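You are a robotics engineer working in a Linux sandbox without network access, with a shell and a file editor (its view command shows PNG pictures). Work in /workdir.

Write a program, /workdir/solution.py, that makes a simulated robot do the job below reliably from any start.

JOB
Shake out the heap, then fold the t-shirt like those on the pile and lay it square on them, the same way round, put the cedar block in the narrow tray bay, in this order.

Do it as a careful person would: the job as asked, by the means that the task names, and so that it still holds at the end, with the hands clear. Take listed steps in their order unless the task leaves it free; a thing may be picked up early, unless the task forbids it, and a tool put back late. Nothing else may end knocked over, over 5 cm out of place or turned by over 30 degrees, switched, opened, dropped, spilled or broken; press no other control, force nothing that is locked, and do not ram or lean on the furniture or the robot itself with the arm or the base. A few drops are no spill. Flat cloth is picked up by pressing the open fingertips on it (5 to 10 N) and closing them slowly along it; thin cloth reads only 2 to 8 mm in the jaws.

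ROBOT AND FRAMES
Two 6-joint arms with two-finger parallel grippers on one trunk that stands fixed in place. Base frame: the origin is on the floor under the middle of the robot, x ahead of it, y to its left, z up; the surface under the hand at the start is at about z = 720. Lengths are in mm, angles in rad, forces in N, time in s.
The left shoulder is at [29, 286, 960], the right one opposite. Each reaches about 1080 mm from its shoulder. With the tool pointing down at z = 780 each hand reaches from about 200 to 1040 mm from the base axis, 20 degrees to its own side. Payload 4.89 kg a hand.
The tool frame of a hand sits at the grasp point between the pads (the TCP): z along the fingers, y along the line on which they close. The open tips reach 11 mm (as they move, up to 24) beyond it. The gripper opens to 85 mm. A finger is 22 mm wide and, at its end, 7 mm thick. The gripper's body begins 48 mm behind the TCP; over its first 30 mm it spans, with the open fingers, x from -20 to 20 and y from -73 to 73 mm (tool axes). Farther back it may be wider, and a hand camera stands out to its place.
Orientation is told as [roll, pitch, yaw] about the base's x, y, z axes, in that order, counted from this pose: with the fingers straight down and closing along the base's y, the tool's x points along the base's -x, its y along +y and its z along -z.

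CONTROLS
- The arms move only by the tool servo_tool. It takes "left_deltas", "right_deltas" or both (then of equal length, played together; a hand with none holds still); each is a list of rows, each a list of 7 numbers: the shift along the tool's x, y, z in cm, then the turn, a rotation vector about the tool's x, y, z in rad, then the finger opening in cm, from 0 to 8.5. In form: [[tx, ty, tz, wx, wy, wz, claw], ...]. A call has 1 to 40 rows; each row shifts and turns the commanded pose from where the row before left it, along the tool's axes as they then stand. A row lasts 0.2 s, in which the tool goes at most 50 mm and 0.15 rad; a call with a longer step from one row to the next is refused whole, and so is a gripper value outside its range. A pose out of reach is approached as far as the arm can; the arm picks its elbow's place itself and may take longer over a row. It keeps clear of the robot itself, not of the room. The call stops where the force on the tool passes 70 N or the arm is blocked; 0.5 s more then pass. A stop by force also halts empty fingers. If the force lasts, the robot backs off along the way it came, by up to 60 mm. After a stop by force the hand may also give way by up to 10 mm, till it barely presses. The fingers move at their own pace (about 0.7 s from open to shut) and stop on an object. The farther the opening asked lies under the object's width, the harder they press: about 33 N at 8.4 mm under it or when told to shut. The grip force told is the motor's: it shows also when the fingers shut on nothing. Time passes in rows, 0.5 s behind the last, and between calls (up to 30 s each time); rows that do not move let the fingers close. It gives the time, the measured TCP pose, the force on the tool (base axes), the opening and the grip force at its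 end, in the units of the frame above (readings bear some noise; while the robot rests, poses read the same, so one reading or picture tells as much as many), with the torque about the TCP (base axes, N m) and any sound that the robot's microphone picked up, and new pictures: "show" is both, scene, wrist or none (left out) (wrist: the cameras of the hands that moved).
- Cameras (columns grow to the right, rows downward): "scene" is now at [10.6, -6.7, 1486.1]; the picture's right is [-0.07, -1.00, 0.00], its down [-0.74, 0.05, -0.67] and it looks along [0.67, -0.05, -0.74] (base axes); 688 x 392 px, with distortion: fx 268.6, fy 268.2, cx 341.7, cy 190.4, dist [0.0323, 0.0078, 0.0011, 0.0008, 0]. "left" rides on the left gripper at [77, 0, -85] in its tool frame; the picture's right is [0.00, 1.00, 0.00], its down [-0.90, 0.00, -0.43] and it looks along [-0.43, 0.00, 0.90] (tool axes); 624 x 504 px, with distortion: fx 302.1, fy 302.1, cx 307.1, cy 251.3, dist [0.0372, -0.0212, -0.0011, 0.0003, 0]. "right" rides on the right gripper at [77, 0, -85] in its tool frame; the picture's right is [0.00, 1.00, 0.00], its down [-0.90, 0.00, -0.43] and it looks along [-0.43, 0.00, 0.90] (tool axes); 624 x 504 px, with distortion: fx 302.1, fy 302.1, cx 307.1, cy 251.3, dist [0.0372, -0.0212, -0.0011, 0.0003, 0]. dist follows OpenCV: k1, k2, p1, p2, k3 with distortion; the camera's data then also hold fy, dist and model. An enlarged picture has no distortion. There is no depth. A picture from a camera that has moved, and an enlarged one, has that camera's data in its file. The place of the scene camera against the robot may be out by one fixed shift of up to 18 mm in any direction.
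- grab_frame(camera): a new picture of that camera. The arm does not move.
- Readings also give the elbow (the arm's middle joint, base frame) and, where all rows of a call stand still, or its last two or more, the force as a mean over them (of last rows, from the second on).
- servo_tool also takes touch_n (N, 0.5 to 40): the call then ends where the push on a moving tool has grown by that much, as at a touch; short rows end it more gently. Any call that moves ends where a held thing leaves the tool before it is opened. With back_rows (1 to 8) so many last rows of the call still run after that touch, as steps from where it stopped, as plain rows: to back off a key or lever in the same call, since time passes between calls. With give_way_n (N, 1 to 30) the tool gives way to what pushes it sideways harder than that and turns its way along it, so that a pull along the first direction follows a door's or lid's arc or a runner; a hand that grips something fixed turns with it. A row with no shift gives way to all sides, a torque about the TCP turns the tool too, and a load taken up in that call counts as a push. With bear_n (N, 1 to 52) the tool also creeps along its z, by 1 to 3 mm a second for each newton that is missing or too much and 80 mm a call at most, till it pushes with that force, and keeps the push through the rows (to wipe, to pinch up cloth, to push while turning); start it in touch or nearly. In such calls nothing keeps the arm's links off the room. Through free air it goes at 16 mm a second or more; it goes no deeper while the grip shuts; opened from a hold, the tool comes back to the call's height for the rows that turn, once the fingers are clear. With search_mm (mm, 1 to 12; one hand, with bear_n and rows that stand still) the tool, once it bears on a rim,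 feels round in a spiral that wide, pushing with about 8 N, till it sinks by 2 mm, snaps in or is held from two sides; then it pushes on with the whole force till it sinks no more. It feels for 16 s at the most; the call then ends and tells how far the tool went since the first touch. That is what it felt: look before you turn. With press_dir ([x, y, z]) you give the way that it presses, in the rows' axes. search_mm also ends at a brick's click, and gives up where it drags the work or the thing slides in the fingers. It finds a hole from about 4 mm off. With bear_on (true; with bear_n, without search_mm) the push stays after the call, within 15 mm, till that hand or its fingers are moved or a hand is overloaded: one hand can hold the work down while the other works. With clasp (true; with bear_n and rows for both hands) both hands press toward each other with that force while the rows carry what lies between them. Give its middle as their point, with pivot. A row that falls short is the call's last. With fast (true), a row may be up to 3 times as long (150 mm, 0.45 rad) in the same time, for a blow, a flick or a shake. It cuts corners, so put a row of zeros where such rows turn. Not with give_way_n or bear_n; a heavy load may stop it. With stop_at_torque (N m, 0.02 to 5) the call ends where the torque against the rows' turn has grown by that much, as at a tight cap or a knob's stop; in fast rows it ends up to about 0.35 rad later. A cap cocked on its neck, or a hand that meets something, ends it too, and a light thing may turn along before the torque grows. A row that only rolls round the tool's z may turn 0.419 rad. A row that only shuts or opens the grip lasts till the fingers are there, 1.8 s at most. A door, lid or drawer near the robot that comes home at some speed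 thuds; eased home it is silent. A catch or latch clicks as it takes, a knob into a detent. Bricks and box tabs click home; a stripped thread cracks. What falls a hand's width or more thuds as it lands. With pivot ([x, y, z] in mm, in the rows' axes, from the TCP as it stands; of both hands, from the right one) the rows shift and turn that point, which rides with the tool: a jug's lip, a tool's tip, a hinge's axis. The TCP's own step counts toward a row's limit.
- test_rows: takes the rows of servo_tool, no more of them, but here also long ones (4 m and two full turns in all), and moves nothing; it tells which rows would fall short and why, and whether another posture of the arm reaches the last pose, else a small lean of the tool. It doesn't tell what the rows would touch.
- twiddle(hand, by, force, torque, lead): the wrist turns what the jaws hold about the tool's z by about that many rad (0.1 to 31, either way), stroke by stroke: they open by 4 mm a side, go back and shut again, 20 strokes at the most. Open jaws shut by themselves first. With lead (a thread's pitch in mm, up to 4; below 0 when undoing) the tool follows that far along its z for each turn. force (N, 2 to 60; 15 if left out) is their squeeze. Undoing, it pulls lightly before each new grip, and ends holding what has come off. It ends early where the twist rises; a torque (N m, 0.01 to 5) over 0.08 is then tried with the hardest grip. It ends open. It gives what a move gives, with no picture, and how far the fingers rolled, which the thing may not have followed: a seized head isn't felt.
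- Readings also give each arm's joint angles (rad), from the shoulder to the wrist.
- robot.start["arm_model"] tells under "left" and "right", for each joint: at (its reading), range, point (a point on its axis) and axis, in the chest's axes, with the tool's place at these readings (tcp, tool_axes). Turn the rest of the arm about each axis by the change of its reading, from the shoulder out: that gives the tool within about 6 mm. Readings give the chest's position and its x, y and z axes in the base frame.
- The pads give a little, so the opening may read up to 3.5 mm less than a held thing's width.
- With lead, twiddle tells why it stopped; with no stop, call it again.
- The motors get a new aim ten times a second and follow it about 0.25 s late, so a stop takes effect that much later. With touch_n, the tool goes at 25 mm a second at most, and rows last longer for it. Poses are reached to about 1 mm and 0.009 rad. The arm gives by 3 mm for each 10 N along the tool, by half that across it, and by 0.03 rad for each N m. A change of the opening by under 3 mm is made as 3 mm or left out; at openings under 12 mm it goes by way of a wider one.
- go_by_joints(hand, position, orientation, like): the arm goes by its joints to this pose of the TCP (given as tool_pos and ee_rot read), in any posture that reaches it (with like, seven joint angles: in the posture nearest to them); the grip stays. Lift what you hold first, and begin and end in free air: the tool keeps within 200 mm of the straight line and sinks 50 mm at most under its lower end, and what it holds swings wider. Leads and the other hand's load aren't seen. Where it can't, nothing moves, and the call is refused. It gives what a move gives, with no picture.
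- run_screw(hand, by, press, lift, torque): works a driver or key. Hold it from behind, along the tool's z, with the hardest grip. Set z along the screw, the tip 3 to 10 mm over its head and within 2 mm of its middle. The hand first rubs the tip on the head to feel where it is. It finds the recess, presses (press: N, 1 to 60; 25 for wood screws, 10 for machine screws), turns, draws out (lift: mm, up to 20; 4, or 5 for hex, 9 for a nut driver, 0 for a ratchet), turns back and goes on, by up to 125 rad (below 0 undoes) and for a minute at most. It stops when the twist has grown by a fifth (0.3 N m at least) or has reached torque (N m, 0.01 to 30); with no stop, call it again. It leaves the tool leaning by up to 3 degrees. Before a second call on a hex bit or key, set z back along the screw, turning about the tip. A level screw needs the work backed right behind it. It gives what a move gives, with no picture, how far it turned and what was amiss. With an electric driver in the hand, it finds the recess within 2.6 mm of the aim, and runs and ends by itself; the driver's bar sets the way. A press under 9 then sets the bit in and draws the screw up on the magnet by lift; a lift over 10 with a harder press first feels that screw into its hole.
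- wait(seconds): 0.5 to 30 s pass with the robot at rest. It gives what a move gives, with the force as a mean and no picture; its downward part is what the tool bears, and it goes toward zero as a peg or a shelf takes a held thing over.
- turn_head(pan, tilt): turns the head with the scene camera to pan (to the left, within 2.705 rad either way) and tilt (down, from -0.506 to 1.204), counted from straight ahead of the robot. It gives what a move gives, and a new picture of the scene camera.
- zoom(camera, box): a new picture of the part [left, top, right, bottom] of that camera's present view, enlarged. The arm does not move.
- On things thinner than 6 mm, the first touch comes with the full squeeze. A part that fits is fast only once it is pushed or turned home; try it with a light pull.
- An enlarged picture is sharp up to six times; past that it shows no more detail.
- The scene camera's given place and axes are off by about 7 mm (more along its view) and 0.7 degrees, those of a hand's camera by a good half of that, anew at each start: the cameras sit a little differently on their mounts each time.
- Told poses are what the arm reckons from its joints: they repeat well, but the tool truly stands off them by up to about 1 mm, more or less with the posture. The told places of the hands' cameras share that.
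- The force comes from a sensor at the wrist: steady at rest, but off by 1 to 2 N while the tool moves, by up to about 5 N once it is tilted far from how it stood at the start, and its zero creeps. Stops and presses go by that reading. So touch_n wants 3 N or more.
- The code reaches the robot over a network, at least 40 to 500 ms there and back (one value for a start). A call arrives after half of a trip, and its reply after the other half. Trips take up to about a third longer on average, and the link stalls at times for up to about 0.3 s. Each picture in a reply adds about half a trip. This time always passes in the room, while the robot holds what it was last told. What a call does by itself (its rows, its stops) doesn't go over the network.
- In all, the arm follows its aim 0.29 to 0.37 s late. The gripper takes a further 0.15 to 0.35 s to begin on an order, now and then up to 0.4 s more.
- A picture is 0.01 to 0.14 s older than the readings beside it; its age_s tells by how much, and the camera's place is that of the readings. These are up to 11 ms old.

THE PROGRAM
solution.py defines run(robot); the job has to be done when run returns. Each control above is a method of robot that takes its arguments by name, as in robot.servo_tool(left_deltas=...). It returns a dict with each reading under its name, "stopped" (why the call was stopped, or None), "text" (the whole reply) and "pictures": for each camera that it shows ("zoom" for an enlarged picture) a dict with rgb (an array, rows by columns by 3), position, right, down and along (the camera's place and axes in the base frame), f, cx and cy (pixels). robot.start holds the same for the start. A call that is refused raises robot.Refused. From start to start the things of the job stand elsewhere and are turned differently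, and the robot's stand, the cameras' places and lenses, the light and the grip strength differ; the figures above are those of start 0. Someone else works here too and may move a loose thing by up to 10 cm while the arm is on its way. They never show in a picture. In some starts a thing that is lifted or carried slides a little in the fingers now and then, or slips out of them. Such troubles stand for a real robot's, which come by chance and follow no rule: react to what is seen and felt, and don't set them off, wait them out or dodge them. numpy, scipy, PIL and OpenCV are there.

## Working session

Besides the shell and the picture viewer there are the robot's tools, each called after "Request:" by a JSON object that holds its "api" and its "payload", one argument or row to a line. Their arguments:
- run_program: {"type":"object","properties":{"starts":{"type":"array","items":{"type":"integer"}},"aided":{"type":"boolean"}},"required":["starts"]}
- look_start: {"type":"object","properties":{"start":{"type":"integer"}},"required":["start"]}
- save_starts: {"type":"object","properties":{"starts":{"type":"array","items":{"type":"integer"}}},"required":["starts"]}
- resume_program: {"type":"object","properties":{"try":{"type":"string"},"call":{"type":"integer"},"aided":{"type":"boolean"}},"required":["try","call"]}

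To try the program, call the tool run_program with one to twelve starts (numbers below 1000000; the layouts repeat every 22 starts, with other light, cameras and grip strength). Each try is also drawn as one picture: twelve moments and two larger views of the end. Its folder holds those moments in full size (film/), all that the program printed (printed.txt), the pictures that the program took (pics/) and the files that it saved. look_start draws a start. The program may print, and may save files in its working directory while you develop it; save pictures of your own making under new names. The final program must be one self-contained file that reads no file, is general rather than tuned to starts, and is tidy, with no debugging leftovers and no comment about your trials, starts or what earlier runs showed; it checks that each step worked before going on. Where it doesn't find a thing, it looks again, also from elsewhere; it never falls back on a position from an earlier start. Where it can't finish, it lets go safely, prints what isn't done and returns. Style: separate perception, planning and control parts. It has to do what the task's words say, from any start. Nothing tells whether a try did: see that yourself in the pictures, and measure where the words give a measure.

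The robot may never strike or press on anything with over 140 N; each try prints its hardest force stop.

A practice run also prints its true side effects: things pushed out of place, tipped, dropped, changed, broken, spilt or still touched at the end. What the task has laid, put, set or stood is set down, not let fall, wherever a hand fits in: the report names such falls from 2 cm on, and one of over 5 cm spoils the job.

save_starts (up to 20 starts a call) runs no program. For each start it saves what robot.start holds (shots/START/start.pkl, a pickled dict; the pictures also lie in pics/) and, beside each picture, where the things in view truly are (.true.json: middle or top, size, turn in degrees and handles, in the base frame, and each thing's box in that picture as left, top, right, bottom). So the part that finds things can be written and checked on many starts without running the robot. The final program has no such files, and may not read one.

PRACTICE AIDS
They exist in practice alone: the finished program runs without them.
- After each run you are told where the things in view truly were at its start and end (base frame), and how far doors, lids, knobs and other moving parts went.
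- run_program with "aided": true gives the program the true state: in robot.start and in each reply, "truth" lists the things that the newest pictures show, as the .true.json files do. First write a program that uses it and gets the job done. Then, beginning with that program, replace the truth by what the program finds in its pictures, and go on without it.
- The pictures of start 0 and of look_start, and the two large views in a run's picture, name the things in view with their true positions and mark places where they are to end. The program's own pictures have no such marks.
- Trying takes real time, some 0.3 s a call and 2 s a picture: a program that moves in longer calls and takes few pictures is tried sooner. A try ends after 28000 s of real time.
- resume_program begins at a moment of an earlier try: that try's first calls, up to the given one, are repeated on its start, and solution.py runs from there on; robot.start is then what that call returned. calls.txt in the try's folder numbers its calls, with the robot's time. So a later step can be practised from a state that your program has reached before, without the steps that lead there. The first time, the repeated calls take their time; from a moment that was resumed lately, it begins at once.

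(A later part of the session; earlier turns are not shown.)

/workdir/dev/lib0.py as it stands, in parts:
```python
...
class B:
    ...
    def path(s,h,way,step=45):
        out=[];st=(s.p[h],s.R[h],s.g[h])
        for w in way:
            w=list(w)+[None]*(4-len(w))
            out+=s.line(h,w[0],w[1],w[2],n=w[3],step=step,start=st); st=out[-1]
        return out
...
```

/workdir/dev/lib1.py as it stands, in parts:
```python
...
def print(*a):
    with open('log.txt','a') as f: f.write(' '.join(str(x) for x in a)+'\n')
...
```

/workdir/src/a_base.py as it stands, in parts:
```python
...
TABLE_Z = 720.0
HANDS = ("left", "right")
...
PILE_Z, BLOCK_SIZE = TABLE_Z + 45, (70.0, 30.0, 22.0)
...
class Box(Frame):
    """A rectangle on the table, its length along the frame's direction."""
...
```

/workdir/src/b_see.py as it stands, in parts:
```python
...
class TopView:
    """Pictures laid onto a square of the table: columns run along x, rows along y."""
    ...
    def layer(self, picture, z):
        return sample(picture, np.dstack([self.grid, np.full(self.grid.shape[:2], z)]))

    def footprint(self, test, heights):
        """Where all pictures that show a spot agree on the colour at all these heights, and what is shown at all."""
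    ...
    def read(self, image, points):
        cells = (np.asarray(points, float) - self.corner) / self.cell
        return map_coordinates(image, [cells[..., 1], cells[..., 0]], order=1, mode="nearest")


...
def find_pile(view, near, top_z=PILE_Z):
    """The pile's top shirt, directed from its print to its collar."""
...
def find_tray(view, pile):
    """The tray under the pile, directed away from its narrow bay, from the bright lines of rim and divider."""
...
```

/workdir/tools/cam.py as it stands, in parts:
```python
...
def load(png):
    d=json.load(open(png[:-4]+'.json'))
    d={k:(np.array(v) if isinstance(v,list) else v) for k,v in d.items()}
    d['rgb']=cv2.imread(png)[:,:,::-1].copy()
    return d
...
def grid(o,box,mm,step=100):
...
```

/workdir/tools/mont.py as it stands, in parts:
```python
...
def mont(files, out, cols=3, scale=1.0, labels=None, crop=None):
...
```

```bash
cd /workdir; cat src/e_job.py
```

```text
# ---------------------------------------------------------------- the job

def note(text):
    print(text)


class Workplace:
    """Where things are: the table, the tray with its pile, the block, and the place chosen for the shirt."""

    def __init__(self, arms, eyes):
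        self.arms, self.eyes = arms, eyes
        self.mat, self.heap, rough_pile = self.glance()
        self.calibrate()
        self.table = table_of(self.mat)
        self.pile = Box(rough_pile, 0.0)
        self.look_at_pile()
        self.work = choose_work_frame(self.mat, self.tray, self.block)
        self.ahead = -heading(self.work.angle)
        self.across = left_of(self.ahead)
        self.middle = self.work.world((230, 0))
        eyes.turn_head(angle_of(self.middle))

    def glance(self):
        """Finds mat, heap and pile roughly with the scene camera, clearing its view and turning it if need be."""
        picture = self.arms.robot.start["pictures"]["scene"]
        for pan in (0.0, -0.6, 0.6, None):
            view = TopView([picture], (600, 0), 1100, 4.0)
            mat = find_mat(view)
            places = mat and find_heap_and_pile(view, mat)
            if places:
                return mat.facing(angle_of(places[1] - mat.origin) + np.pi / 2), *places
            if pan is None:
                raise Trouble("the mat, the heap and the pile were not all found")
            self.arms.travel({hand: REST[hand].but(point=REST[hand].point + (-100, 60 * SIDE[hand], 0)) for hand in HANDS})
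            picture = self.eyes.turn_head(pan)

    def calibrate(self):
        pictures = [p for poses in calibration_poses(self.mat.origin) if poses for p in self.eyes.from_poses(poses)]
        seen = find_mat(TopView(pictures[:2], self.mat.origin, 340))
        self.eyes.errors, self.mat = calibrate_on_mat(pictures, seen.facing(self.mat.angle) if seen else self.mat)
        pictures = [remounted(picture, self.eyes.errors[picture["hand"]]) for picture in pictures]
        blocks = (find_block(TopView([picture], self.mat.origin, 500), table_of(self.mat)) for picture in pictures)
        self.block = next(filter(None, blocks), None)

    def look_at_pile(self):
        for height, aside in ((430, 0), (520, 60), (520, -60)):
            near = self.pile.origin
            pose = look_pose("right", near + aside * left_of(unit(near - SHOULDER["right"][:2])), height)
            view = TopView(self.eyes.from_poses({"right": pose}), near, 340, 1.0)
            pile = find_pile(view, near)
            tray = pile and find_tray(view, pile)
            if tray:
                self.pile, self.tray = pile, tray
                return
        raise Trouble("the pile on its tray was not found")

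    def look_at_cloth(self, near):
        """The shirt on the table, seen whole."""
        cloth = None
        for _ in range(3):
            cloth = find_cloth(TopView(self.eyes.over(near), near, 560), self.table, self.tray)
            if cloth and not cloth.cut_off:
                break
            near = cloth.centre if cloth else self.middle + 0.5 * (self.middle - near)
        if cloth is None:
            raise Trouble("the shirt is not on the table")
        return cloth


class Spreader:
    """Shakes the heap out till the shirt lies flat, print down, hem toward the robot."""

    def __init__(self, arms, eyes, place):
        self.arms, self.eyes, self.place = arms, eyes, place
        self.released = None

    def spread(self, from_heap):
        near = self.place.heap if from_heap else self.place.middle
        for _ in range(14):
            cloth = self.place.look_at_cloth(near)
            near, released, self.released = self.place.middle, self.released, None
            fit = ShirtFit(cloth)
            flat = fit.flat()
            if self.is_ready(cloth, flat):
                return cloth, flat
            creased = fit.creased(released) if released else None
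            lie = creased if creased and creased.misfit < flat.misfit - 0.02 else flat
            try:
                self.improve(cloth, lie, from_heap)
            except Trouble as trouble:
                note(f"spreading goes on after: {trouble}")
                self.put_down()
            from_heap = False
        raise Trouble("the shirt could not be spread flat")

    def is_ready(self, cloth, flat):
        turned = abs(wrap(flat.frame.angle - self.place.work.angle))
        return flat.misfit < 0.1 and turned < 0.35 and not cloth.shows_print()

    def improve(self, cloth, lie, from_heap):
        if lie.misfit < 0.25:
            flip = np.array([1, -1])
            pairs = [(HEM_CORNER, HEM_CORNER * flip), (SLEEVE_TIP, SLEEVE_TIP * flip), (SLEEVE_TIP, HEM_CORNER),
                     (SLEEVE_TIP * flip, HEM_CORNER * flip)]
            for number, pair in enumerate(pairs):
                tips = [cloth.tip_near(lie.place(point), 55) for point in pair]
                if all(tips) and all(map(lie.lies_free, pair)) and self.take_pair(tips, by_hem=number == 0):
                    return self.lay_by_hem() if number == 0 else self.lay_pair()
        if cloth.area < 45000 or from_heap:
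            holder = self.take_heap(cloth)
            self.trail(holder)
            holder = self.take_tail(holder, keep=False)
        else:
            holder = self.take_tip(cloth)
        self.trail(holder)
        self.take_tail(holder, keep=True)
        return self.lay_pair()

    def put_down(self):
        """Lays whatever is still held over the middle of the work place and lets go."""
        arms, place = self.arms, self.place
        for hand in [hand for hand in HANDS if hand not in arms.holding or arms.gap(hand) < 1.0]:
            arms.let_go([hand])
        if len(arms.holding) == 2 and min(arms.pose[hand].point[2] for hand in HANDS) > 850:
            arms.let_go([max(HANDS, key=lambda hand: distance_from(hand, place.middle))])
        if len(arms.holding) == 1 and arms.pose[min(arms.holding)].point[2] > 800:
            hand = min(arms.holding)
            arms.travel({OTHER[hand]: REST[OTHER[hand]]})
            arms.move({hand: Pose(at_height(place.middle - 100 * SIDE[hand] * place.across, 1200), arms.pose[hand].yaw)},
                      {hand: Pose(at_height(place.middle + 150 * SIDE[hand] * place.across, 790), arms.pose[hand].yaw)})
        if arms.holding:
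            arms.let_go(list(arms.holding))

    def take_heap(self, cloth):
        """Grabs the top of the heap, lower each time that the fingers shut on nothing."""
        arms = self.arms
        hand = min(HANDS, key=lambda h: distance_from(h, cloth.centre) - 60 * (h == "right"))
        deepest = cloth.view.grid[cloth.gaps < 0.8 * cloth.gaps.min()].mean(axis=0)
        low = pinch_pose(hand, deepest, left_of(heading(bearing(hand, deepest))), opening=40.0)
        if low is None:
            raise Trouble("the heap is out of reach")
        for height in (62, 35, 12):
            arms.travel({hand: low.raised(150), OTHER[hand]: REST[OTHER[hand]]})
            arms.go({hand: low.raised(height)})
            arms.grip([hand], 0.0)
            if arms.gap(hand) > 1.2:
                arms.holding.add(hand)
                return hand
            arms.grip([hand], 40.0)
        raise Trouble("the fingers found no hold on the heap")

    def take_tip(self, cloth):
        """Pinches the corner that sticks out most."""
        choices = [(share + effort({hand: pose}) / 8000 - norm(tip - cloth.centre) / 2000, hand, pose)
                   for tip, inward, share in cloth.tips() for hand in HANDS
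                   for pose in [pinch_pose(hand, tip + 17 * inward, left_of(inward))] if pose]
        if not choices:
            raise Trouble("no corner of the shirt is in reach")
        _, hand, pose = min(choices, key=lambda choice: choice[0])
        self.arms.travel({OTHER[hand]: REST[OTHER[hand]], hand: pose.raised(70)})
        if not self.arms.pinch({hand: pose}):
            raise Trouble("a corner was missed")
        return hand

    def trail(self, hand):
        """Lets the shirt hang from one hand, shakes it, and lays it out sideways with its lowest end in the open."""
        arms, place = self.arms, self.place
        way, line, now = SIDE[hand] * place.across, place.work.world((270, 0)), arms.pose[hand]
        yaw = now.yaw - wrap(now.yaw - bearing(hand, line), np.pi) * 0.5
        high = Pose(at_height(line - 160 * way, 1275), yaw)
        arms.go({hand: now.but(point=at_height(now.xy + 0.25 * (high.xy - now.xy), 1030)), OTHER[hand]: REST[OTHER[hand]]},
                {hand: high})
        arms.shake(at_height(70 * way, -20))
        arms.go({hand: Pose(at_height(line + 340 * way, 895), yaw, -0.35 * way)})

    def take_tail(self, holder, keep):
        """The free hand pinches the far end of what the holder has laid out."""
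        arms, place, hand = self.arms, self.place, OTHER[holder]
        way = SIDE[holder] * place.across
        near = place.work.world((270, 0)) - 40 * way
        for _ in range(3):
            pose = look_pose(hand, near, 470, usable_yaw(hand, near, angle_of(way), angle_of(way)))
            cloth = find_cloth(TopView(self.eyes.from_poses({hand: pose}), near, 420), place.table, place.tray)
            tips = cloth.tips() if cloth else []
            if not tips:
                break
            tip, inward, _ = max(tips, key=lambda t: norm(t[0] - arms.pose[holder].xy) - 150 * t[2])
            pose = pinch_pose(hand, tip + 17 * inward, left_of(inward))
            if pose is None:
                break
            if arms.pinch({hand: pose}):
                if not keep:
                    arms.go({hand: arms.pose[hand].raised(120)})
                    arms.let_go([holder], 60.0)
                return hand
            arms.let_go([hand])
        raise Trouble("the end of the shirt could not be pinched")

    def take_pair(self, tips, by_hem):
        """Pinches two corners, each with the hand that suits it. Returns False where no hands can."""
        choices = []
        for left, right in (tips, tips[::-1]):
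            chord = unit(left[0] - right[0])
            poses = {}
            for hand, (tip, inward, _) in zip(HANDS, (left, right)):
                closing = left_of(chord) if by_hem else left_of(inward)
                poses[hand] = pinch_pose(hand, tip + 18 * inward, closing, angle_of(chord) - SIDE[hand] * np.pi
                                         if by_hem and hand == "left" else angle_of(chord) if by_hem else None)
            choices.append((effort(poses) + 400 * (1 - chord @ self.place.across), poses))
        price, poses = min(choices, key=lambda choice: choice[0])
        if np.isinf(price):
            return False
        if not self.arms.pinch(poses):
            raise Trouble("a corner was missed")
        return True

    def chord_poses(self, middle, z, direction, span, lean=np.zeros(2)):
        """Both hands round a middle, the left one in that direction, their yaws turned along with the line."""
        now = self.arms.pose
        turn = wrap(angle_of(direction) - angle_of(now["left"].xy - now["right"].xy))
        poses = {}
        for hand in HANDS:
            xy = middle + SIDE[hand] * direction * span / 2
            yaw = np.clip(now[hand].yaw + turn, bearing(hand, xy) - 2.6, bearing(hand, xy) + 2.6)
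            poses[hand] = Pose(at_height(xy, z), yaw, lean)
        return poses

    def hang(self, middle, z, widest, lean=np.zeros(2)):
        """Lifts the shirt with both hands, pulls it taut and shakes it. Returns the hands' distance."""
        arms, across = self.arms, self.place.across
        left, right = arms.pose["left"], arms.pose["right"]
        span = min(norm(left.xy - right.xy), widest - 30)
        up = {hand: arms.pose[hand].but(point=at_height(arms.pose[hand].xy, 900)) for hand in HANDS}
        arms.go(up, self.chord_poses(middle, z, across, span, lean))
        span = arms.pull_taut(widest)
        arms.shake(at_height(-45 * self.place.ahead, -25))
        return span

    def release(self):
        self.released = [self.arms.pose[hand].xy + 15 * self.arms.pose[hand].axes[:2, 2] for hand in HANDS]
        self.arms.let_go(HANDS)

    def farthest_hang(self, span, z):
        """The place nearest to the collar's over which both hands can hold the shirt."""
        place = self.place
        for u in range(0, 250, 10):
            poses = self.chord_poses(place.work.world((u, 0)), z, place.across, span, 0.8 * place.ahead)
            if all(reaches(hand, leaned_to_reach(hand, pose, most=1.3), EASY_STRETCH + 5) for hand, pose in poses.items()):
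                break
        return u

    def lay_toward_robot(self, span):
        place, z = self.place, TABLE_Z + HEM_U + 15
        u = self.farthest_hang(span, z)
        self.arms.go(*(self.chord_poses(place.work.world((at, 0)), height, place.across, span, 0.8 * place.ahead)
                       for at, height in ((u, z), (u + HEM_U, TABLE_Z + 32))))
        self.release()

    def lay_pair(self):
        """Lays out the shirt from any two corners: away from the robot if they are far apart, else toward it."""
        place = self.place
        span = self.hang(place.work.world((330, 0)), 1205, 570)
        if span < 430:
            return self.lay_toward_robot(span)
        self.arms.go(*(self.chord_poses(place.work.world((u, 0)), z, place.across, span)
                       for u, z in ((430, 1095), (430, 1075), (70, TABLE_Z + 36))))
        return self.release()

    def lay_by_hem(self):
        """Lays the shirt flat from its hem's corners, first changing hands if it would land print up."""
        place, arms = self.place, self.arms
        for changed in (False, True):
            span = self.hang(place.work.world((200, 0)), 1225, 380, 0.5 * place.ahead)
            left, right = (arms.pose[hand].point + 20 * arms.pose[hand].axes[:, 2] for hand in HANDS)
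            picture = self.eyes.close_up(self.eyes.scene(), (left + right) / 2 - (0, 0, 270), 260)
            if changed or abs(span - 310) > 40 or hangs_print_toward(picture, left, right):
                break
            self.change_hands(span)
        self.lay_toward_robot(span)

    def change_hands(self, span):
        """Sets the hem down pointing at the robot, and takes each corner with the other hand."""
        place, arms = self.place, self.arms
        middle, line = place.work.world((265, 0)), place.ahead
        arms.go(*(self.chord_poses(middle + aside * place.across, z, line, span, lean * place.across + 0.3 * line)
                  for aside, z, lean in ((90, 1200, 0.0), (40, 960, 0.2), (-110, TABLE_Z + 34, 0.5))))
        self.release()
        cloth = place.look_at_cloth(middle)
        tips = [cloth.tip_near(xy, 70) for xy in self.released[::-1]]
        self.released = None
        if not all(tips):
            raise Trouble("the hem's corners were lost from sight")
        poses = {hand: pinch_pose(hand, tip + 18 * inward, place.across, angle_of(line))
                 for hand, (tip, inward, _) in zip(HANDS, tips)}
        if np.isinf(effort(poses)) or not arms.pinch(poses):
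            raise Trouble("the hem's corners could not be taken")


class Folder:
    """Folds the flat shirt into a packet and lays that on the pile."""

    def __init__(self, arms, eyes, place):
        self.arms, self.eyes, self.place = arms, eyes, place

    def fold(self, cloth, lie):
        frame = lie.frame
        outside = self.place.table.distance(frame.world([(HEM_U, BODY_V), (HEM_U, -BODY_V)])).max() + 15
        if outside > 0:
            self.slide(frame, [(115, -120), (115, 120)], -(outside + 15) * heading(frame.angle))
            cloth = self.place.look_at_cloth(frame.world((230, 0)))
            frame = ShirtFit(cloth).flat().frame
        for side in (-1, 1):
            self.fold_side(cloth, frame, side)
            cloth = self.place.look_at_cloth(frame.world((230, 0)))
            if side < 0:
                frame = ShirtFit(cloth).refined(Lie(frame, Frame(np.array([230.0, side * FOLD_V]), side * np.pi / 2))).frame
        strip = box_around(cloth.points).facing(frame.angle + np.pi)
        self.fold_across(cloth, strip)
        cloth = self.place.look_at_cloth(strip.origin)
        return box_around(cloth.points).facing(strip.angle), cloth

    def slide(self, frame, spots, shift):
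        """Drags the shirt over the table under lightly pressing fingertips."""
        arms = self.arms
        poses = {hand: pinch_pose(hand, xy, left_of(heading(bearing(hand, xy))), opening=30.0)
                 for hand, xy in zip(HANDS, frame.world(spots))}
        ends = {hand: pinch_pose(hand, xy, left_of(heading(bearing(hand, xy))), opening=30.0)
                for hand, xy in zip(HANDS, frame.world(spots) + shift)}
        if np.isinf(effort(poses) + effort(ends)):
            raise Trouble("the shirt cannot be slid onto the table")
        arms.press(poses, 3.5)
        arms.go({hand: ends[hand].raised(arms.pose[hand].point[2] - poses[hand].point[2] - 1) for hand in HANDS}, shift=15.0)

    def fold_side(self, cloth, frame, side):
        """Turns a sleeve and that side of the body over onto the back."""
        out = side * left_of(heading(frame.angle))
        sleeve, hem = (cloth.edge_along(frame.world((u, 0)), out) - inset * out
                       for u, inset in ((150, SIDE_INSET + 6), (440, SIDE_INSET)))
        poses, legs = plan_side_fold(frame, side, sleeve, hem)
        if not self.arms.pinch(poses):
            raise Trouble("a side of the shirt could not be pinched")
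        self.arms.go(*legs)
        self.arms.let_go(HANDS)

    def fold_across(self, cloth, strip):
        """Brings the hem up to the collar, first drawing the strip nearer if the collar is out of reach."""
        arms, up = self.arms, heading(strip.angle)
        poses = {hand: pinch_pose(hand, cloth.edge_along(strip.world((0, 78 * SIDE[hand])), -up) + CROSS_INSET * up, up,
                                  strip.angle - SIDE[hand] * np.pi / 2) for hand in HANDS}
        if np.isinf(effort(poses)) or not arms.pinch(poses):
            raise Trouble("the hem could not be pinched")
        starts = dict(arms.pose)
        for drawn in range(0, 211, 10):
            ends = {hand: at_height(strip.world((strip.length / 2 - 10 - CROSS_INSET - CROSS_SLACK - drawn, 78 * SIDE[hand])),
                                    TABLE_Z + CROSS_Z) for hand in HANDS}
            if all(distance_from(hand, ends[hand]) < 905 for hand in HANDS):
                break
        if drawn:
            starts = {hand: pose.but(point=pose.point + at_height(-drawn * up, 36)) for hand, pose in starts.items()}
            arms.go({hand: arms.pose[hand].raised(36) for hand in HANDS}, starts, shift=25.0)
        arcs = {hand: fold_arc(hand, starts[hand], ends[hand], CROSS_LIFT * strip.length / 2, -CROSS_LEAN * up, 18) for hand in HANDS}
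        arms.go(*({hand: arcs[hand][k] for hand in HANDS} for k in range(18)))
        arms.let_go(HANDS)

    def stack(self, packet, cloth):
        """Takes the packet by its fold, turns its front up and lays it on the pile."""
        arms, place, hand = self.arms, self.place, "right"
        place.look_at_pile()
        pile, up = place.pile, heading(packet.angle)
        pose = pinch_pose(hand, cloth.edge_along(packet.origin, -up) + CARRY_INSET * up, up, packet.angle + np.pi / 2, CARRY_OPENING)
        arms.travel({"left": REST["left"]})
        if pose is None or not arms.pinch({hand: pose}):
            raise Trouble("the folded shirt could not be pinched")
        start, way = arms.pose[hand], heading(pile.angle)
        top = PILE_Z + packet.length + 25
        arms.go({hand: start.but(point=at_height(start.xy + 110 * up, TABLE_Z + 200))},
                {hand: start.but(point=at_height(start.xy + 170 * up, top + 30))})
        yaw = start.yaw - np.pi + wrap(pile.angle - packet.angle)
        for short in range(0, 200, 10):
            over = leaned_to_reach(hand, Pose(at_height(pile.world((pile.length / 2 - 25 - short, 0)), top), yaw, CARRY_LEAN * way),
                                   way, FULL_STRETCH - 4, 1.3)
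            if reaches(hand, over, FULL_STRETCH - 3):
                break
        down = Pose(at_height(pile.world((-packet.length / 2 + 5, 0)), PILE_Z + 28), yaw, CARRY_LEAN * way)
        arms.go({hand: over.raised(20).but(point=over.point + at_height(-25 * way, 20))}, {hand: over})
        arms.go({hand: down}, shift=25.0)
        arms.let_go([hand], 36.0)
        self.eyes.from_poses({hand: look_pose(hand, pile.origin, 430)})


def run(robot):
    arms = Arms(robot)
    eyes = Eyes(robot, arms)
    try:
        place = Workplace(arms, eyes)
        cloth, lie = Spreader(arms, eyes, place).spread(True)
        folder = Folder(arms, eyes, place)
        folder.stack(*folder.fold(cloth, lie))
    except Trouble as trouble:
        note(f"not done: {trouble}")
```

```bash
cd /workdir; cat dev/debug.py dev/var1.py dev/mock.py dev/mockhooks.py tools/mont.py dev/t_see.py
```

```text
# ======== debug layer (not part of the final program)
import pickle as _pk, time as _tm, traceback as _tb
_S={'n':0,'t0':_tm.time(),'truth':None}
def note(*a):
    with open('log.txt','a') as f: f.write(' '.join(str(x) for x in a)+'\n')
class _Spy:
    def __init__(s,r): s._r=r; s.start=r.start; s.Refused=r.Refused; _S['calls']=0; _S['time']=r.start['time']; s.keep(r.start)
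    def keep(s,o):
        for t in o.get('truth') or []: _S.setdefault('T',{})[t['name']]=t
    def __getattr__(s,k):
        f=getattr(s._r,k)
        def g(**kw):
            o=f(**kw); _S['calls']+=1; _S['time']=o.get('time',_S['time']); s.keep(o)
            if k=='servo_tool':
                with open('moves.txt','a') as m: m.write('%d t%.1f n%d %s %s\n'%(_S['calls'],o['time'],len(kw.get('left_deltas') or kw.get('right_deltas')),' '.join('%s%s F%s o%.1f g%.0f'%(h[0].upper(),np.round(o[h+'_tool_pos']).astype(int).tolist(),o[h+'_ft_force'],o[h+'_opening'],o[h+'_finger_force']) for h in HANDS if h+'_deltas' in kw),(o['stopped'] or '')[:90]+' '.join(l for l in o['text'].split('\n') if 'reach' in l or 'short' in l or 'sound' in l or 'heard' in l)[:200]))
            return o
        return g
def _wrap(cls,name,after=None,quiet=False):
    if not hasattr(cls,name): return
    f=getattr(cls,name)
    def g(self,*a,**k):
        if not quiet: note('> %s c%d t%.0f r%.0f'%(name,_S['calls'],_S['time'],_tm.time()-_S['t0']))
        r=f(self,*a,**k)
        if after: after(self,r,*a,**k)
        return r
    setattr(cls,name,g)
_fc=find_cloth
def find_cloth(view,table,tray,*a,**k):
    c=_fc(view,table,tray,*a,**k); _S['n']+=1
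    t=_S.get('T',{}).get('pink t-shirt')
    rec=dict(pics=[{k:(v if k!='rgb' else cv2.imencode('.jpg',v[:,:,::-1],[1,97])[1]) for k,v in p.items()} for p in view.pictures],centre=view.corner+len(view.grid)*view.cell/2,reach=len(view.grid)*view.cell/2,table=table.__dict__,tray=tray.__dict__,truth=t,call=_S['calls'],released=_S.get('rel'))
    _pk.dump(rec,open('look%02d.pkl'%_S['n'],'wb'))
    note('  look%d c%d area %s'%(_S['n'],_S['calls'],c and round(c.area/1000)),'cut' if c and c.cut_off else '',t and 'open %.2f top %.0f'%(t['lies_open'],t['top_z']-720))
    return c
def _place(s,r,*a):
    T=_S.get('T',{})
    note('  cal',{h:(e*[1,1,1,500,500,500]).round(1).tolist() for h,e in s.eyes.errors.items()},'mat',s.mat.origin.round(),round(s.mat.length),round(s.mat.width),'work',s.work.origin.round(),round(s.work.angle,2))
    note('  pile',s.pile.origin.round(),round(np.degrees(s.pile.angle)),round(s.pile.length),round(s.pile.width),'bay',s.tray.world((-143,0)).round(),T.get('narrow tray bay',{}).get('top'),T.get('folded pink t-shirt',{}).get('centre'),'block',s.block and s.block.origin.round(),T.get('cedar block',{}).get('centre'))
    _pk.dump(dict(err=s.eyes.errors,**{k:(v.__dict__ if isinstance(v,Frame) else v) for k,v in s.__dict__.items() if k not in('arms','eyes')}),open('place.pkl','wb'))
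_wrap(Workplace,'__init__',_place)
for _n in('take_heap','take_tip','take_tail','take_pair','put_down','trail','lay_pair','lay_by_hem','lay_toward_robot','change_hands'): _wrap(Spreader,_n)
_wrap(Spreader,'hang',lambda s,r,*a,**k:note('  span',round(r)),True)
_wrap(Spreader,'release',lambda s,r:_S.update(rel=s.released),True)
_wrap(ShirtFit,'flat',lambda s,r:note('  flat %.3f'%r.misfit,r.frame.origin.round(),round(np.degrees(r.frame.angle)),'print',s.cloth.shows_print()),True)
_wrap(ShirtFit,'creased',lambda s,r,h:r and note('  creased %.3f'%r.misfit,r.crease.origin.round(),round(np.degrees(r.crease.angle))),True)
_wrap(Arms,'pinch',lambda s,r,p:note('  pinch',{h[0]:(s.gap(h),p[h].xy.round().tolist(),round(norm(p[h].lean),2)) for h in p}),True)
for _n in('slide','fold_side','fold_across','stack'): _wrap(Folder,_n)
_hp=hangs_print_toward
def hangs_print_toward(*a):
    r=_hp(*a); note('  print toward',r); return r
_run=run
def run(robot):
    try:
        if '_variant' in globals(): _variant(robot)
        globals().get('_experiment',_run)(_Spy(robot))
    except Exception: note(_tb.format_exc())
    note('end c%d t%.0f r%.0f'%(_S['calls'],_S['time'],_tm.time()-_S['t0']))
def _variant(robot):
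    global SIDE_INSET,SIDE_OPENING,SIDE_LEAN,SIDE_LIFT,CARRY_LEAN
    k=int(abs(robot.start['left_tool_pos'][0]*10+robot.start['left_tool_pos'][1]*10))%3
    if k==1: SIDE_INSET,SIDE_OPENING=8.0,26.0
    if k==2: SIDE_LEAN,SIDE_LIFT=0.15,0.55
    note('variant',k)
import sys,pickle,json,time,traceback
exec(''.join(open(f'src/{n}.py').read() for n in('a_base','b_see','c_plan','d_ctrl','e_job')))
class Mock:
    class Refused(Exception): pass
    def __init__(s,n):
        st=pickle.load(open(f'shots/{n}/start.pkl','rb')); T={t['name']:t for c in('scene','left','right') for t in json.load(open(f'shots/{n}/pics/000_{c}.true.json'))['things']}
        s.start=st; v=TopView([st['pictures']['scene']],(600,0),1000,4.0)
        mat=find_mat(v); hp=find_heap_and_pile(v,mat); m=mat.facing(angle_of(hp[1]-mat.origin)+np.pi/2); s.mat=Box(m.origin,m.angle,390,360)
        bay=T['narrow tray bay']; a=np.radians(bay['yaw']+90); s.tray=Box(np.array(bay['top'][:2])+143*heading(a),a,*TRAY_SIZE)
        b=T['cedar block']; s.blk=Box(np.array(b['centre'][:2]),np.radians(b['yaw']),70,30); s.blkz=720
        s.pile=Box(s.tray.world((25,0)),a,244,215); s.cloth=[Box(np.array(T['pink t-shirt']['centre'][:2]),0.3,190,180).corners()]
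        s.p={h:np.array(st[h+'_tool_pos'],float) for h in HANDS}; s.R={h:Rotation.from_euler('xyz',st[h+'_ee_rot']).as_matrix()@FINGERS_DOWN for h in HANDS}
        s.g={h:85. for h in HANDS}; s.t=0; s.taut=490; s.scene=dict(st['pictures']['scene']); s.warn={}; s.tag=''; s.carry=None
        rng=np.random.default_rng(n); s.err={h:rng.normal(0,1,6)*[3,3,3,.006,.006,.006] for h in HANDS}
    def reading(s,stopped=None,pics=None):
        r=dict(time=s.t,stopped=stopped,text='',pictures=pics or {})
        for h in HANDS:
            low=s.p[h][2]+22.5*s.R[h][2,2]-11*abs(s.R[h][2,0])
            r.update({h+'_tool_pos':s.p[h].tolist(),h+'_ee_rot':Rotation.from_matrix(s.R[h]@FINGERS_DOWN).as_euler('xyz').tolist(),h+'_opening':max(s.g[h],4.) if not(s.carry and s.carry[0]==h) else 68.,h+'_finger_force':20,h+'_ft_force':[0,0,max(0,(721.5-low)*3.3)]})
        return r
    def flag(s,k,v): k=s.tag+':'+k; s.warn[k]=max(s.warn.get(k,-1e9),round(float(v),2))
    def servo_tool(s,left_deltas=None,right_deltas=None,fast=False,touch_n=None,**kw):
        D={h:d for h,d in(('left',left_deltas),('right',right_deltas)) if d}; n=len(next(iter(D.values()))); assert 1<=n<=40 and all(len(d)==n for d in D.values())
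        for k in range(n):
            for h,d in D.items():
                r=np.array(d[k]); assert norm(r[:3])<=(15 if fast else 5) and norm(r[3:6])<=(.45 if fast else .15) and 0<=r[6]<=8.5,(s.tag,r)
                s.p[h]=s.p[h]+s.R[h]@r[:3]*10; s.R[h]=s.R[h]@Rotation.from_rotvec(r[3:6]).as_matrix(); s.g[h]=r[6]*10
                if h in GRAB and s.g[h]<66 and norm(s.p[h][:2]-s.blk.origin)<25 and s.p[h][2]<750 and not s.carry: s.carry=(h,s.R[h].T@(at_height(s.blk.origin,s.blkz)-s.p[h]),s.R[h].T@at_height(heading(s.blk.angle),0))
                if s.carry and s.carry[0]==h:
                    if s.g[h]>71: s.carry=None
                    else: q=s.p[h]+s.R[h]@s.carry[1]; s.blk=Box(q[:2],angle_of(s.R[h]@s.carry[2]),70,30); s.blkz=q[2]
            P={h:Pose.from_axes(s.p[h],s.R[h],s.g[h],bearing(h,s.p[h])) for h in HANDS}; s.t+=.2
            for h in D:
                if (v:=stretch(h,P[h].point,P[h].lean))>813: s.flag(h[0]+' reach',v)
                nrm=wrist_points(h,P[h].point,P[h].lean)[3]
                roll=np.arctan2(-(s.R[h][:,0]@nrm),s.R[h][:,1]@nrm)
                if abs(roll)>2.95: s.flag(h[0]+' roll',abs(roll))
                if (v:=abs(s.R[h][:,2]@nrm))>.93: s.flag(h[0]+' singular',v)
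                c,rad=arm_spheres(h,P[h]); L=s.mat.local(c[:,:2])
                if (v:=(720-c[:,2]+rad)[table_of(s.mat).distance(c[:,:2])<20].max(initial=-99))>0: s.flag(h[0]+' table',v)
                if (v:=(TABLE_Y[0]-L[:,1]+rad).max())>-15: s.flag(h[0]+' wall',v)
                if (v:=(L[:,0]+rad-TABLE_X[1]).max())>-15: s.flag(h[0]+' backwall',v)
                tip=s.p[h]+22*s.R[h][:,2]
                if tip[2]<745 and s.blk.distance(tip[:2])<22 and h not in GRAB: s.flag(h[0]+' block',22-s.blk.distance(tip[:2]))
                if tip[2]<740 and s.tray.distance(tip[:2])<22 and h not in GRAB: s.flag(h[0]+' tray',22-s.tray.distance(tip[:2]))
            if (v:=clearance(P))<0: s.flag('arms',-v)
            if touch_n and len(D)==2 and norm(s.p['left']-s.p['right'])>s.taut: return s.reading('touch')
            if touch_n and s.carry and s.blkz<(724.5 if s.tray.distance(s.blk.origin)<0 else 720.5): return s.reading('touch')
        s.t+=.8; return s.reading()
    def render(s,c,true):
        im=np.full(c['rgb'].shape,150,np.uint8)
        def poly(xy,z,col,t=0):
            q=outline_points(np.asarray(xy),10); q=np.c_[q,np.full(len(q),z)]; q=q[(q-true['position'])@true['along']>30]
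            if len(q)<3: return
            u=(np.clip(project(true,q),-3000,3000)*16).astype(np.int32)
            cv2.polylines(im,[u],True,col,t,cv2.LINE_AA,4) if t else cv2.fillPoly(im,[u],col,cv2.LINE_AA,4)
        poly(s.mat.corners(),720,(85,120,100)); poly(s.tray.corners(-2),736,(230,230,230),2); poly(s.tray.world(rectangle((-173,-114),(-120,120))),736,(230,230,230),2)
        poly(s.pile.corners(),757,(200,120,140)); poly(s.pile.world(rectangle((-100,-60),(-35,35))),757,(60,60,60))
        for z in np.arange(0,23,2): poly(s.blk.corners(),s.blkz+z,(150,90,60))
        for p in s.cloth: poly(p,723,(200,120,140))
        return dict(c,rgb=im)
    def grab_frame(s,camera):
        if camera=='scene': return s.reading(pics={'scene':s.render(s.scene,s.scene)})
        R=s.R[camera]; c=dict(s.start['pictures'][camera],position=s.p[camera]+R@[77,0,-85],right=R@[0,1,0],down=R@unit([-.9,0,-.43]),along=R@unit([-.43,0,.9]))
        return s.reading(pics={camera:s.render(c,remounted(c,s.err[camera]))})
    def turn_head(s,pan,tilt): return s.grab_frame('scene')
    def zoom(s,camera,box): return s.reading(pics={'zoom':s.scene})
    def wait(s,seconds): s.t+=seconds; return s.reading()
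GRAB=set()
def hook(cls,name,before=None,after=None):
    if not hasattr(cls,name): return
    f=getattr(cls,name)
    def g(self,*a,**k):
        old=M.tag; M.tag=name; SEQ.append(name[:9]); before and before(self,*a,**k); r=f(self,*a,**k); after and after(self,*a,**k); M.tag=old; return r
    setattr(cls,name,g)
def setc(*p): M.cloth=[x for x in p if x is not None]
exec(open('dev/mockhooks.py').read())
for n in map(int,sys.argv[1:]):
    M=Mock(n); SEQ=[]; GRAB.clear(); t0=time.time()
    try: run(M)
    except Exception: traceback.print_exc()
    print(n,'t=%.0f cpu=%.0f'%(M.t,time.time()-t0),'last',SEQ[-1:],len(SEQ),M.warn,'blk',M.tray.local(M.blk.origin).round(),flush=True)
def after_trail(s,hand):
    w=SIDE[hand]*s.place.across; f=Frame(s.place.work.world((270,0)),angle_of(w))
    setc(f.world([(-150,40),(-100,90),(100,80),(250,0),(100,-80),(-120,-70),(-90,0)]))
def after_pair(s):
    L=Lie(Frame(s.place.work.world((-45,0)),s.place.work.angle),Frame(np.array([125.,0]),np.pi)); setc(*L.layers())
def after_toward(s,span):
    m=np.mean(s.released,axis=0); M.frame=Frame(m+455*s.place.ahead,s.place.work.angle); setc(M.frame.world(SHIRT)); M.sides=[]
def before_change(s,span):
    f=Frame(s.place.work.world((265,0))-125*s.place.across,angle_of(s.place.across)); setc(f.world(rectangle((0,260),(-168,168))))
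def after_slide(s,frame,spots,shift): M.frame=Frame(M.frame.origin+shift,M.frame.angle); setc(M.frame.world(SHIRT))
def after_side(s,cloth,frame,side):
    M.sides.append(side)
    setc(*Lie(M.frame,Frame(np.array([230.,side*108]),side*np.pi/2)).layers()) if len(M.sides)%2 else setc(M.frame.world(rectangle((-10,462),(-108,108))))
def after_across(s,cloth,strip):
    top=np.mean([s.arms.pose[h].xy for h in HANDS],axis=0); setc(Frame(top,strip.angle).world(rectangle((-215,25),(-108,108))))
hook(Workplace,'calibrate',after=lambda s:print('   cal',[np.abs((s.eyes.errors[h]-M.err[h])*[1,1,1,500,500,500]).max().round(1) for h in HANDS],(s.mat.origin-M.mat.origin).round(1)) if len(sys.argv)<5 else 0)
for n in('look_at_pile','look_at_cloth'): hook(Workplace,n)
for n in('take_heap','take_tip','take_tail','take_pair','put_down'): hook(Spreader,n)
hook(Spreader,'trail',after=after_trail); hook(Spreader,'lay_pair',lambda s:setattr(M,'taut',490),after_pair); hook(Spreader,'lay_by_hem',lambda s:setattr(M,'taut',312))
hook(Spreader,'lay_toward_robot',after=after_toward); hook(Spreader,'change_hands',before_change)
hook(Folder,'slide',after=after_slide); hook(Folder,'fold_side',after=after_side); hook(Folder,'fold_across',after=after_across); hook(Folder,'stack',after=lambda s,*a,**k:setc())
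import sys, cv2, numpy as np
def mont(files, out, cols=3, scale=1.0, labels=None, crop=None):
    ims=[]
    for i,f in enumerate(files):
        im=cv2.imread(f) if isinstance(f,str) else f
        if crop: im=im[crop[1]:crop[3],crop[0]:crop[2]]
        im=cv2.resize(im,None,fx=scale,fy=scale,interpolation=cv2.INTER_AREA if scale<1 else cv2.INTER_CUBIC)
        l=labels[i] if labels else (f[-30:] if isinstance(f,str) else str(i))
        cv2.putText(im,l,(4,14),cv2.FONT_HERSHEY_SIMPLEX,0.45,(0,255,255),1)
        ims.append(im)
    h=max(i.shape[0] for i in ims); w=max(i.shape[1] for i in ims)
    rows=(len(ims)+cols-1)//cols
    M=np.zeros((rows*h,cols*w,3),np.uint8)
    for k,im in enumerate(ims):
        M[(k//cols)*h:(k//cols)*h+im.shape[0],(k%cols)*w:(k%cols)*w+im.shape[1]]=im
    cv2.imwrite(out,M)
if __name__=='__main__':
    mont(sys.argv[4:],sys.argv[1],int(sys.argv[2]),float(sys.argv[3]))
import sys,pickle,json,time
exec(open('src/a_base.py').read()+open('src/b_see.py').read())
for s in range(24):
    st=pickle.load(open(f'shots/{s}/start.pkl','rb')); T={t['name']:t for c in('scene','left','right') for t in json.load(open(f'shots/{s}/pics/000_{c}.true.json'))['things']}
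    v=TopView([st['pictures']['scene']],(600,0),1000,4.0)
    mat=find_mat(v); hp=find_heap_and_pile(v,mat) if mat else None
    if not hp: print(s,'none',mat); continue
    m=mat.facing(angle_of(hp[1]-mat.origin)+np.pi/2)
    o=f"{s} mat {m.origin.round()} {np.degrees(m.angle):.0f} {m.length:.0f}x{m.width:.0f} heapErr {(hp[0]-T['pink t-shirt']['centre'][:2]).round()} pileL {m.local(hp[1]).round()} blockL {m.local(T['cedar block']['centre'][:2]).round()} bayL {m.local(T['narrow tray bay']['top'][:2]).round()}"
    pic=dict(st['pictures']['right'],on_hand=True)
    if 'folded pink t-shirt' in T:
        tp=T['folded pink t-shirt']; tt=T['white clothes tray']
        v=TopView([pic],tp['centre'][:2],300,1.0)
        t0=time.time()
        tr=find_tray(v,Box(np.array(tp['centre'][:2])+[4,-5],np.radians(tp['yaw']+91),244,215))
        if tr: o+=f" trayErr {(tr.origin-tt['centre'][:2]).round()} {np.degrees(tr.angle)-tt['yaw']-90:.1f}"
    b=find_block(TopView([dict(st['pictures']['left'],on_hand=True)],T['cedar block']['centre'][:2],200,1.0),Box(m.origin,m.angle,900,900))
    if b: o+=f" blkErr {(b.origin-T['cedar block']['centre'][:2]).round()} {wrap(np.degrees(b.angle)-T['cedar block']['yaw'],180):.0f} {b.length:.0f}x{b.width:.0f}"
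    print(o)
```

```bash
cd /workdir; ls runs/010_start5 runs/010_start5/pics; cat runs/010_start5/pics/013_right.json; cat runs/010_start5/log.txt; python3 tools/mont.py v/p.png 4 0.6 $(for s in 1 3 5 8 9 12 15 16; do ls runs/010_start$s/pics/*right.png | tail -3 | head -1; done)
```

```text
runs/010_start5:
calls.txt
film
film.png
log.txt
moves.txt
pics
printed.txt
solution.py

runs/010_start5/pics:
000_left.json
000_left.png
000_right.json
000_right.png
000_scene.json
000_scene.png
002_left.json
002_left.png
003_right.json
003_right.png
006_left.json
006_left.png
007_right.json
007_right.png
009_left.json
009_left.png
010_right.json
010_right.png
013_right.json
013_right.png
015_right.json
015_right.png
017_right.json
017_right.png
{"position": [548.4, -377.0, 1149.1], "right": [-0.0831, 0.9965, -0.0005], "down": [0.8989, 0.0752, 0.4316], "along": [0.4301, 0.0354, -0.902], "f": 302.1, "cx": 307.1, "cy": 251.3, "fy": 302.1, "dist": [0.0372, -0.0212, -0.0011, 0.0003, 0], "model": "radial", "age_s": 0.039}variant 2
> __init__ c0 t0 r0
not done: the pile on its tray was not found
end c15 t18 r23
```

View /workdir/v/p.png

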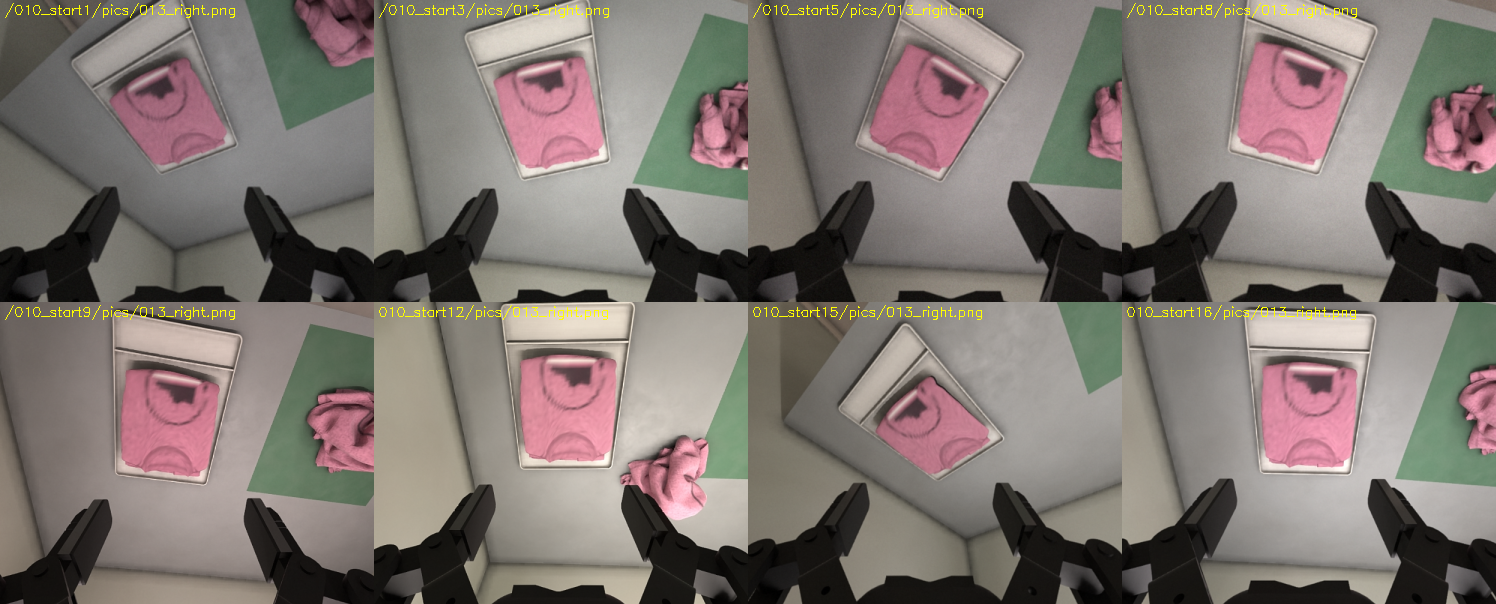

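```bash
cd /workdir; cat > dev/ld.py <<'EOF'
import sys,pickle,json,time,glob,os
exec(''.join(open(f'/workdir/src/{n}.py').read() for n in('a_base','b_see','c_plan','d_ctrl','e_job')))
sys.path.insert(0,'/workdir/tools'); from mont import mont
def pic(f,hand=None):
    d=json.load(open(f[:-4]+'.json')); d['rgb']=cv2.imread(f)[:,:,::-1].copy()
    for h in HANDS:
        if h in os.path.basename(f): d['hand']=h
    for k in('position','right','down','along'): d[k]=np.array(d[k],float)
    return d
def truth(s):
    return {t['name']:t for c in('scene','left','right') for t in json.load(open(f'/workdir/shots/{s%22}/pics/000_{c}.true.json'))['things']}
def look(f):
    r=pickle.load(open(f,'rb'))
    for p in r['pics']: p['rgb']=cv2.imdecode(p['rgb'],1)[:,:,::-1].copy()
    r['table']=Box(**r['table']); r['tray']=Box(**r['tray'])
    r['view']=TopView(r['pics'],r['centre'],r['reach'])
    return r
def ortho(view,z=TABLE_Z+3,k=None):
    acc=np.zeros(view.grid.shape[:2]+(3,));n=np.zeros(view.grid.shape[:2])
    for i,p in enumerate(view.pictures):
        if k is not None and i!=k: continue
        c,f=view.layer(p,z); acc+=c*f[...,None]; n+=f
    return (acc/np.maximum(n,1)[...,None]).astype(np.uint8)[:,:,::-1].copy()
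def poly(im,view,pts,col,closed=True):
    cv2.polylines(im,[np.round((np.asarray(pts)-view.corner)/view.cell*16).astype(np.int32)],closed,col,1,cv2.LINE_AA,4)
def upright(im): return np.ascontiguousarray(im.transpose(1,0,2)[::-1,::-1])
EOF
cat > dev/t_pile.py <<'EOF'
exec(open('dev/ld.py').read())
ims=[]
for s in (1,3,5,8,9,12,15,16,0,4):
    f=sorted(glob.glob(f'runs/010_start{s}/pics/01[1-3]_right.png'))[-1]; p=pic(f); T=truth(s)
    near=np.array(T['white clothes tray']['centre'][:2])
    view=TopView([p],near,340,1.0)
    cloth,shown=view.footprint(is_cloth,[PILE_Z-8])
    pile=find_pile(view,near); tray=pile and find_tray(view,pile)
    print(s,pile,tray)
    im=ortho(view,PILE_Z-8); im[cloth]=im[cloth]//2+100; ims.append(upright(im)[130:-130,130:-130])
mont(ims,'v/p.png',5,0.75)
EOF
python3 dev/t_pile.py
```

```text
Traceback (most recent call last):
  File "/workdir/dev/t_pile.py", line 5, in <module>
    near=np.array(T['white clothes tray']['centre'][:2])
                  ~^^^^^^^^^^^^^^^^^^^^^^
KeyError: 'white clothes tray'
```

View /workdir/v/p.png

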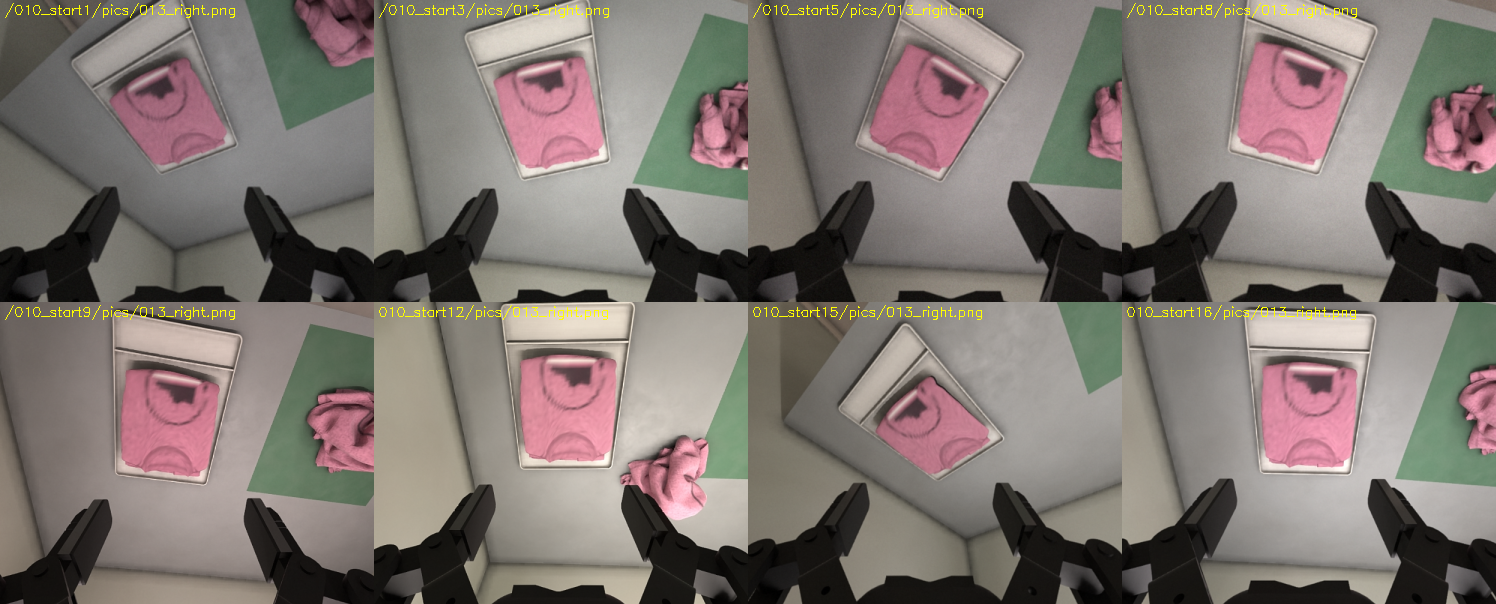

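```bash
cd /workdir; sed -i "s/near=np.array(T\['white clothes tray'\]\['centre'\]\[:2\])/b=T['narrow tray bay']; near=np.array(b['top'][:2])+165*heading(np.radians(b['yaw']+90))/" dev/t_pile.py; python3 dev/t_pile.py
```

```text
1 None None
3 None None
5 None None
8 None None
9 None None
12 None None
15 None None
16 None None
0 Box(origin=array([ 722.5682373 , -378.25326538]), angle=np.float64(-0.3553770095501356), length=234.00193786621094, width=209.73284912109375) Box(origin=array([ 700.17559934, -372.85289053]), angle=np.float64(-0.38213986572360525), length=350.0, width=245.0)
4 Box(origin=array([1070.51416016, -328.14535522]), angle=np.float64(0.6202494189311274), length=235.05276489257812, width=208.8970184326172) Box(origin=array([1053.10930829, -340.83844728]), angle=np.float64(0.5870203722384959), length=350.0, width=245.0)
```

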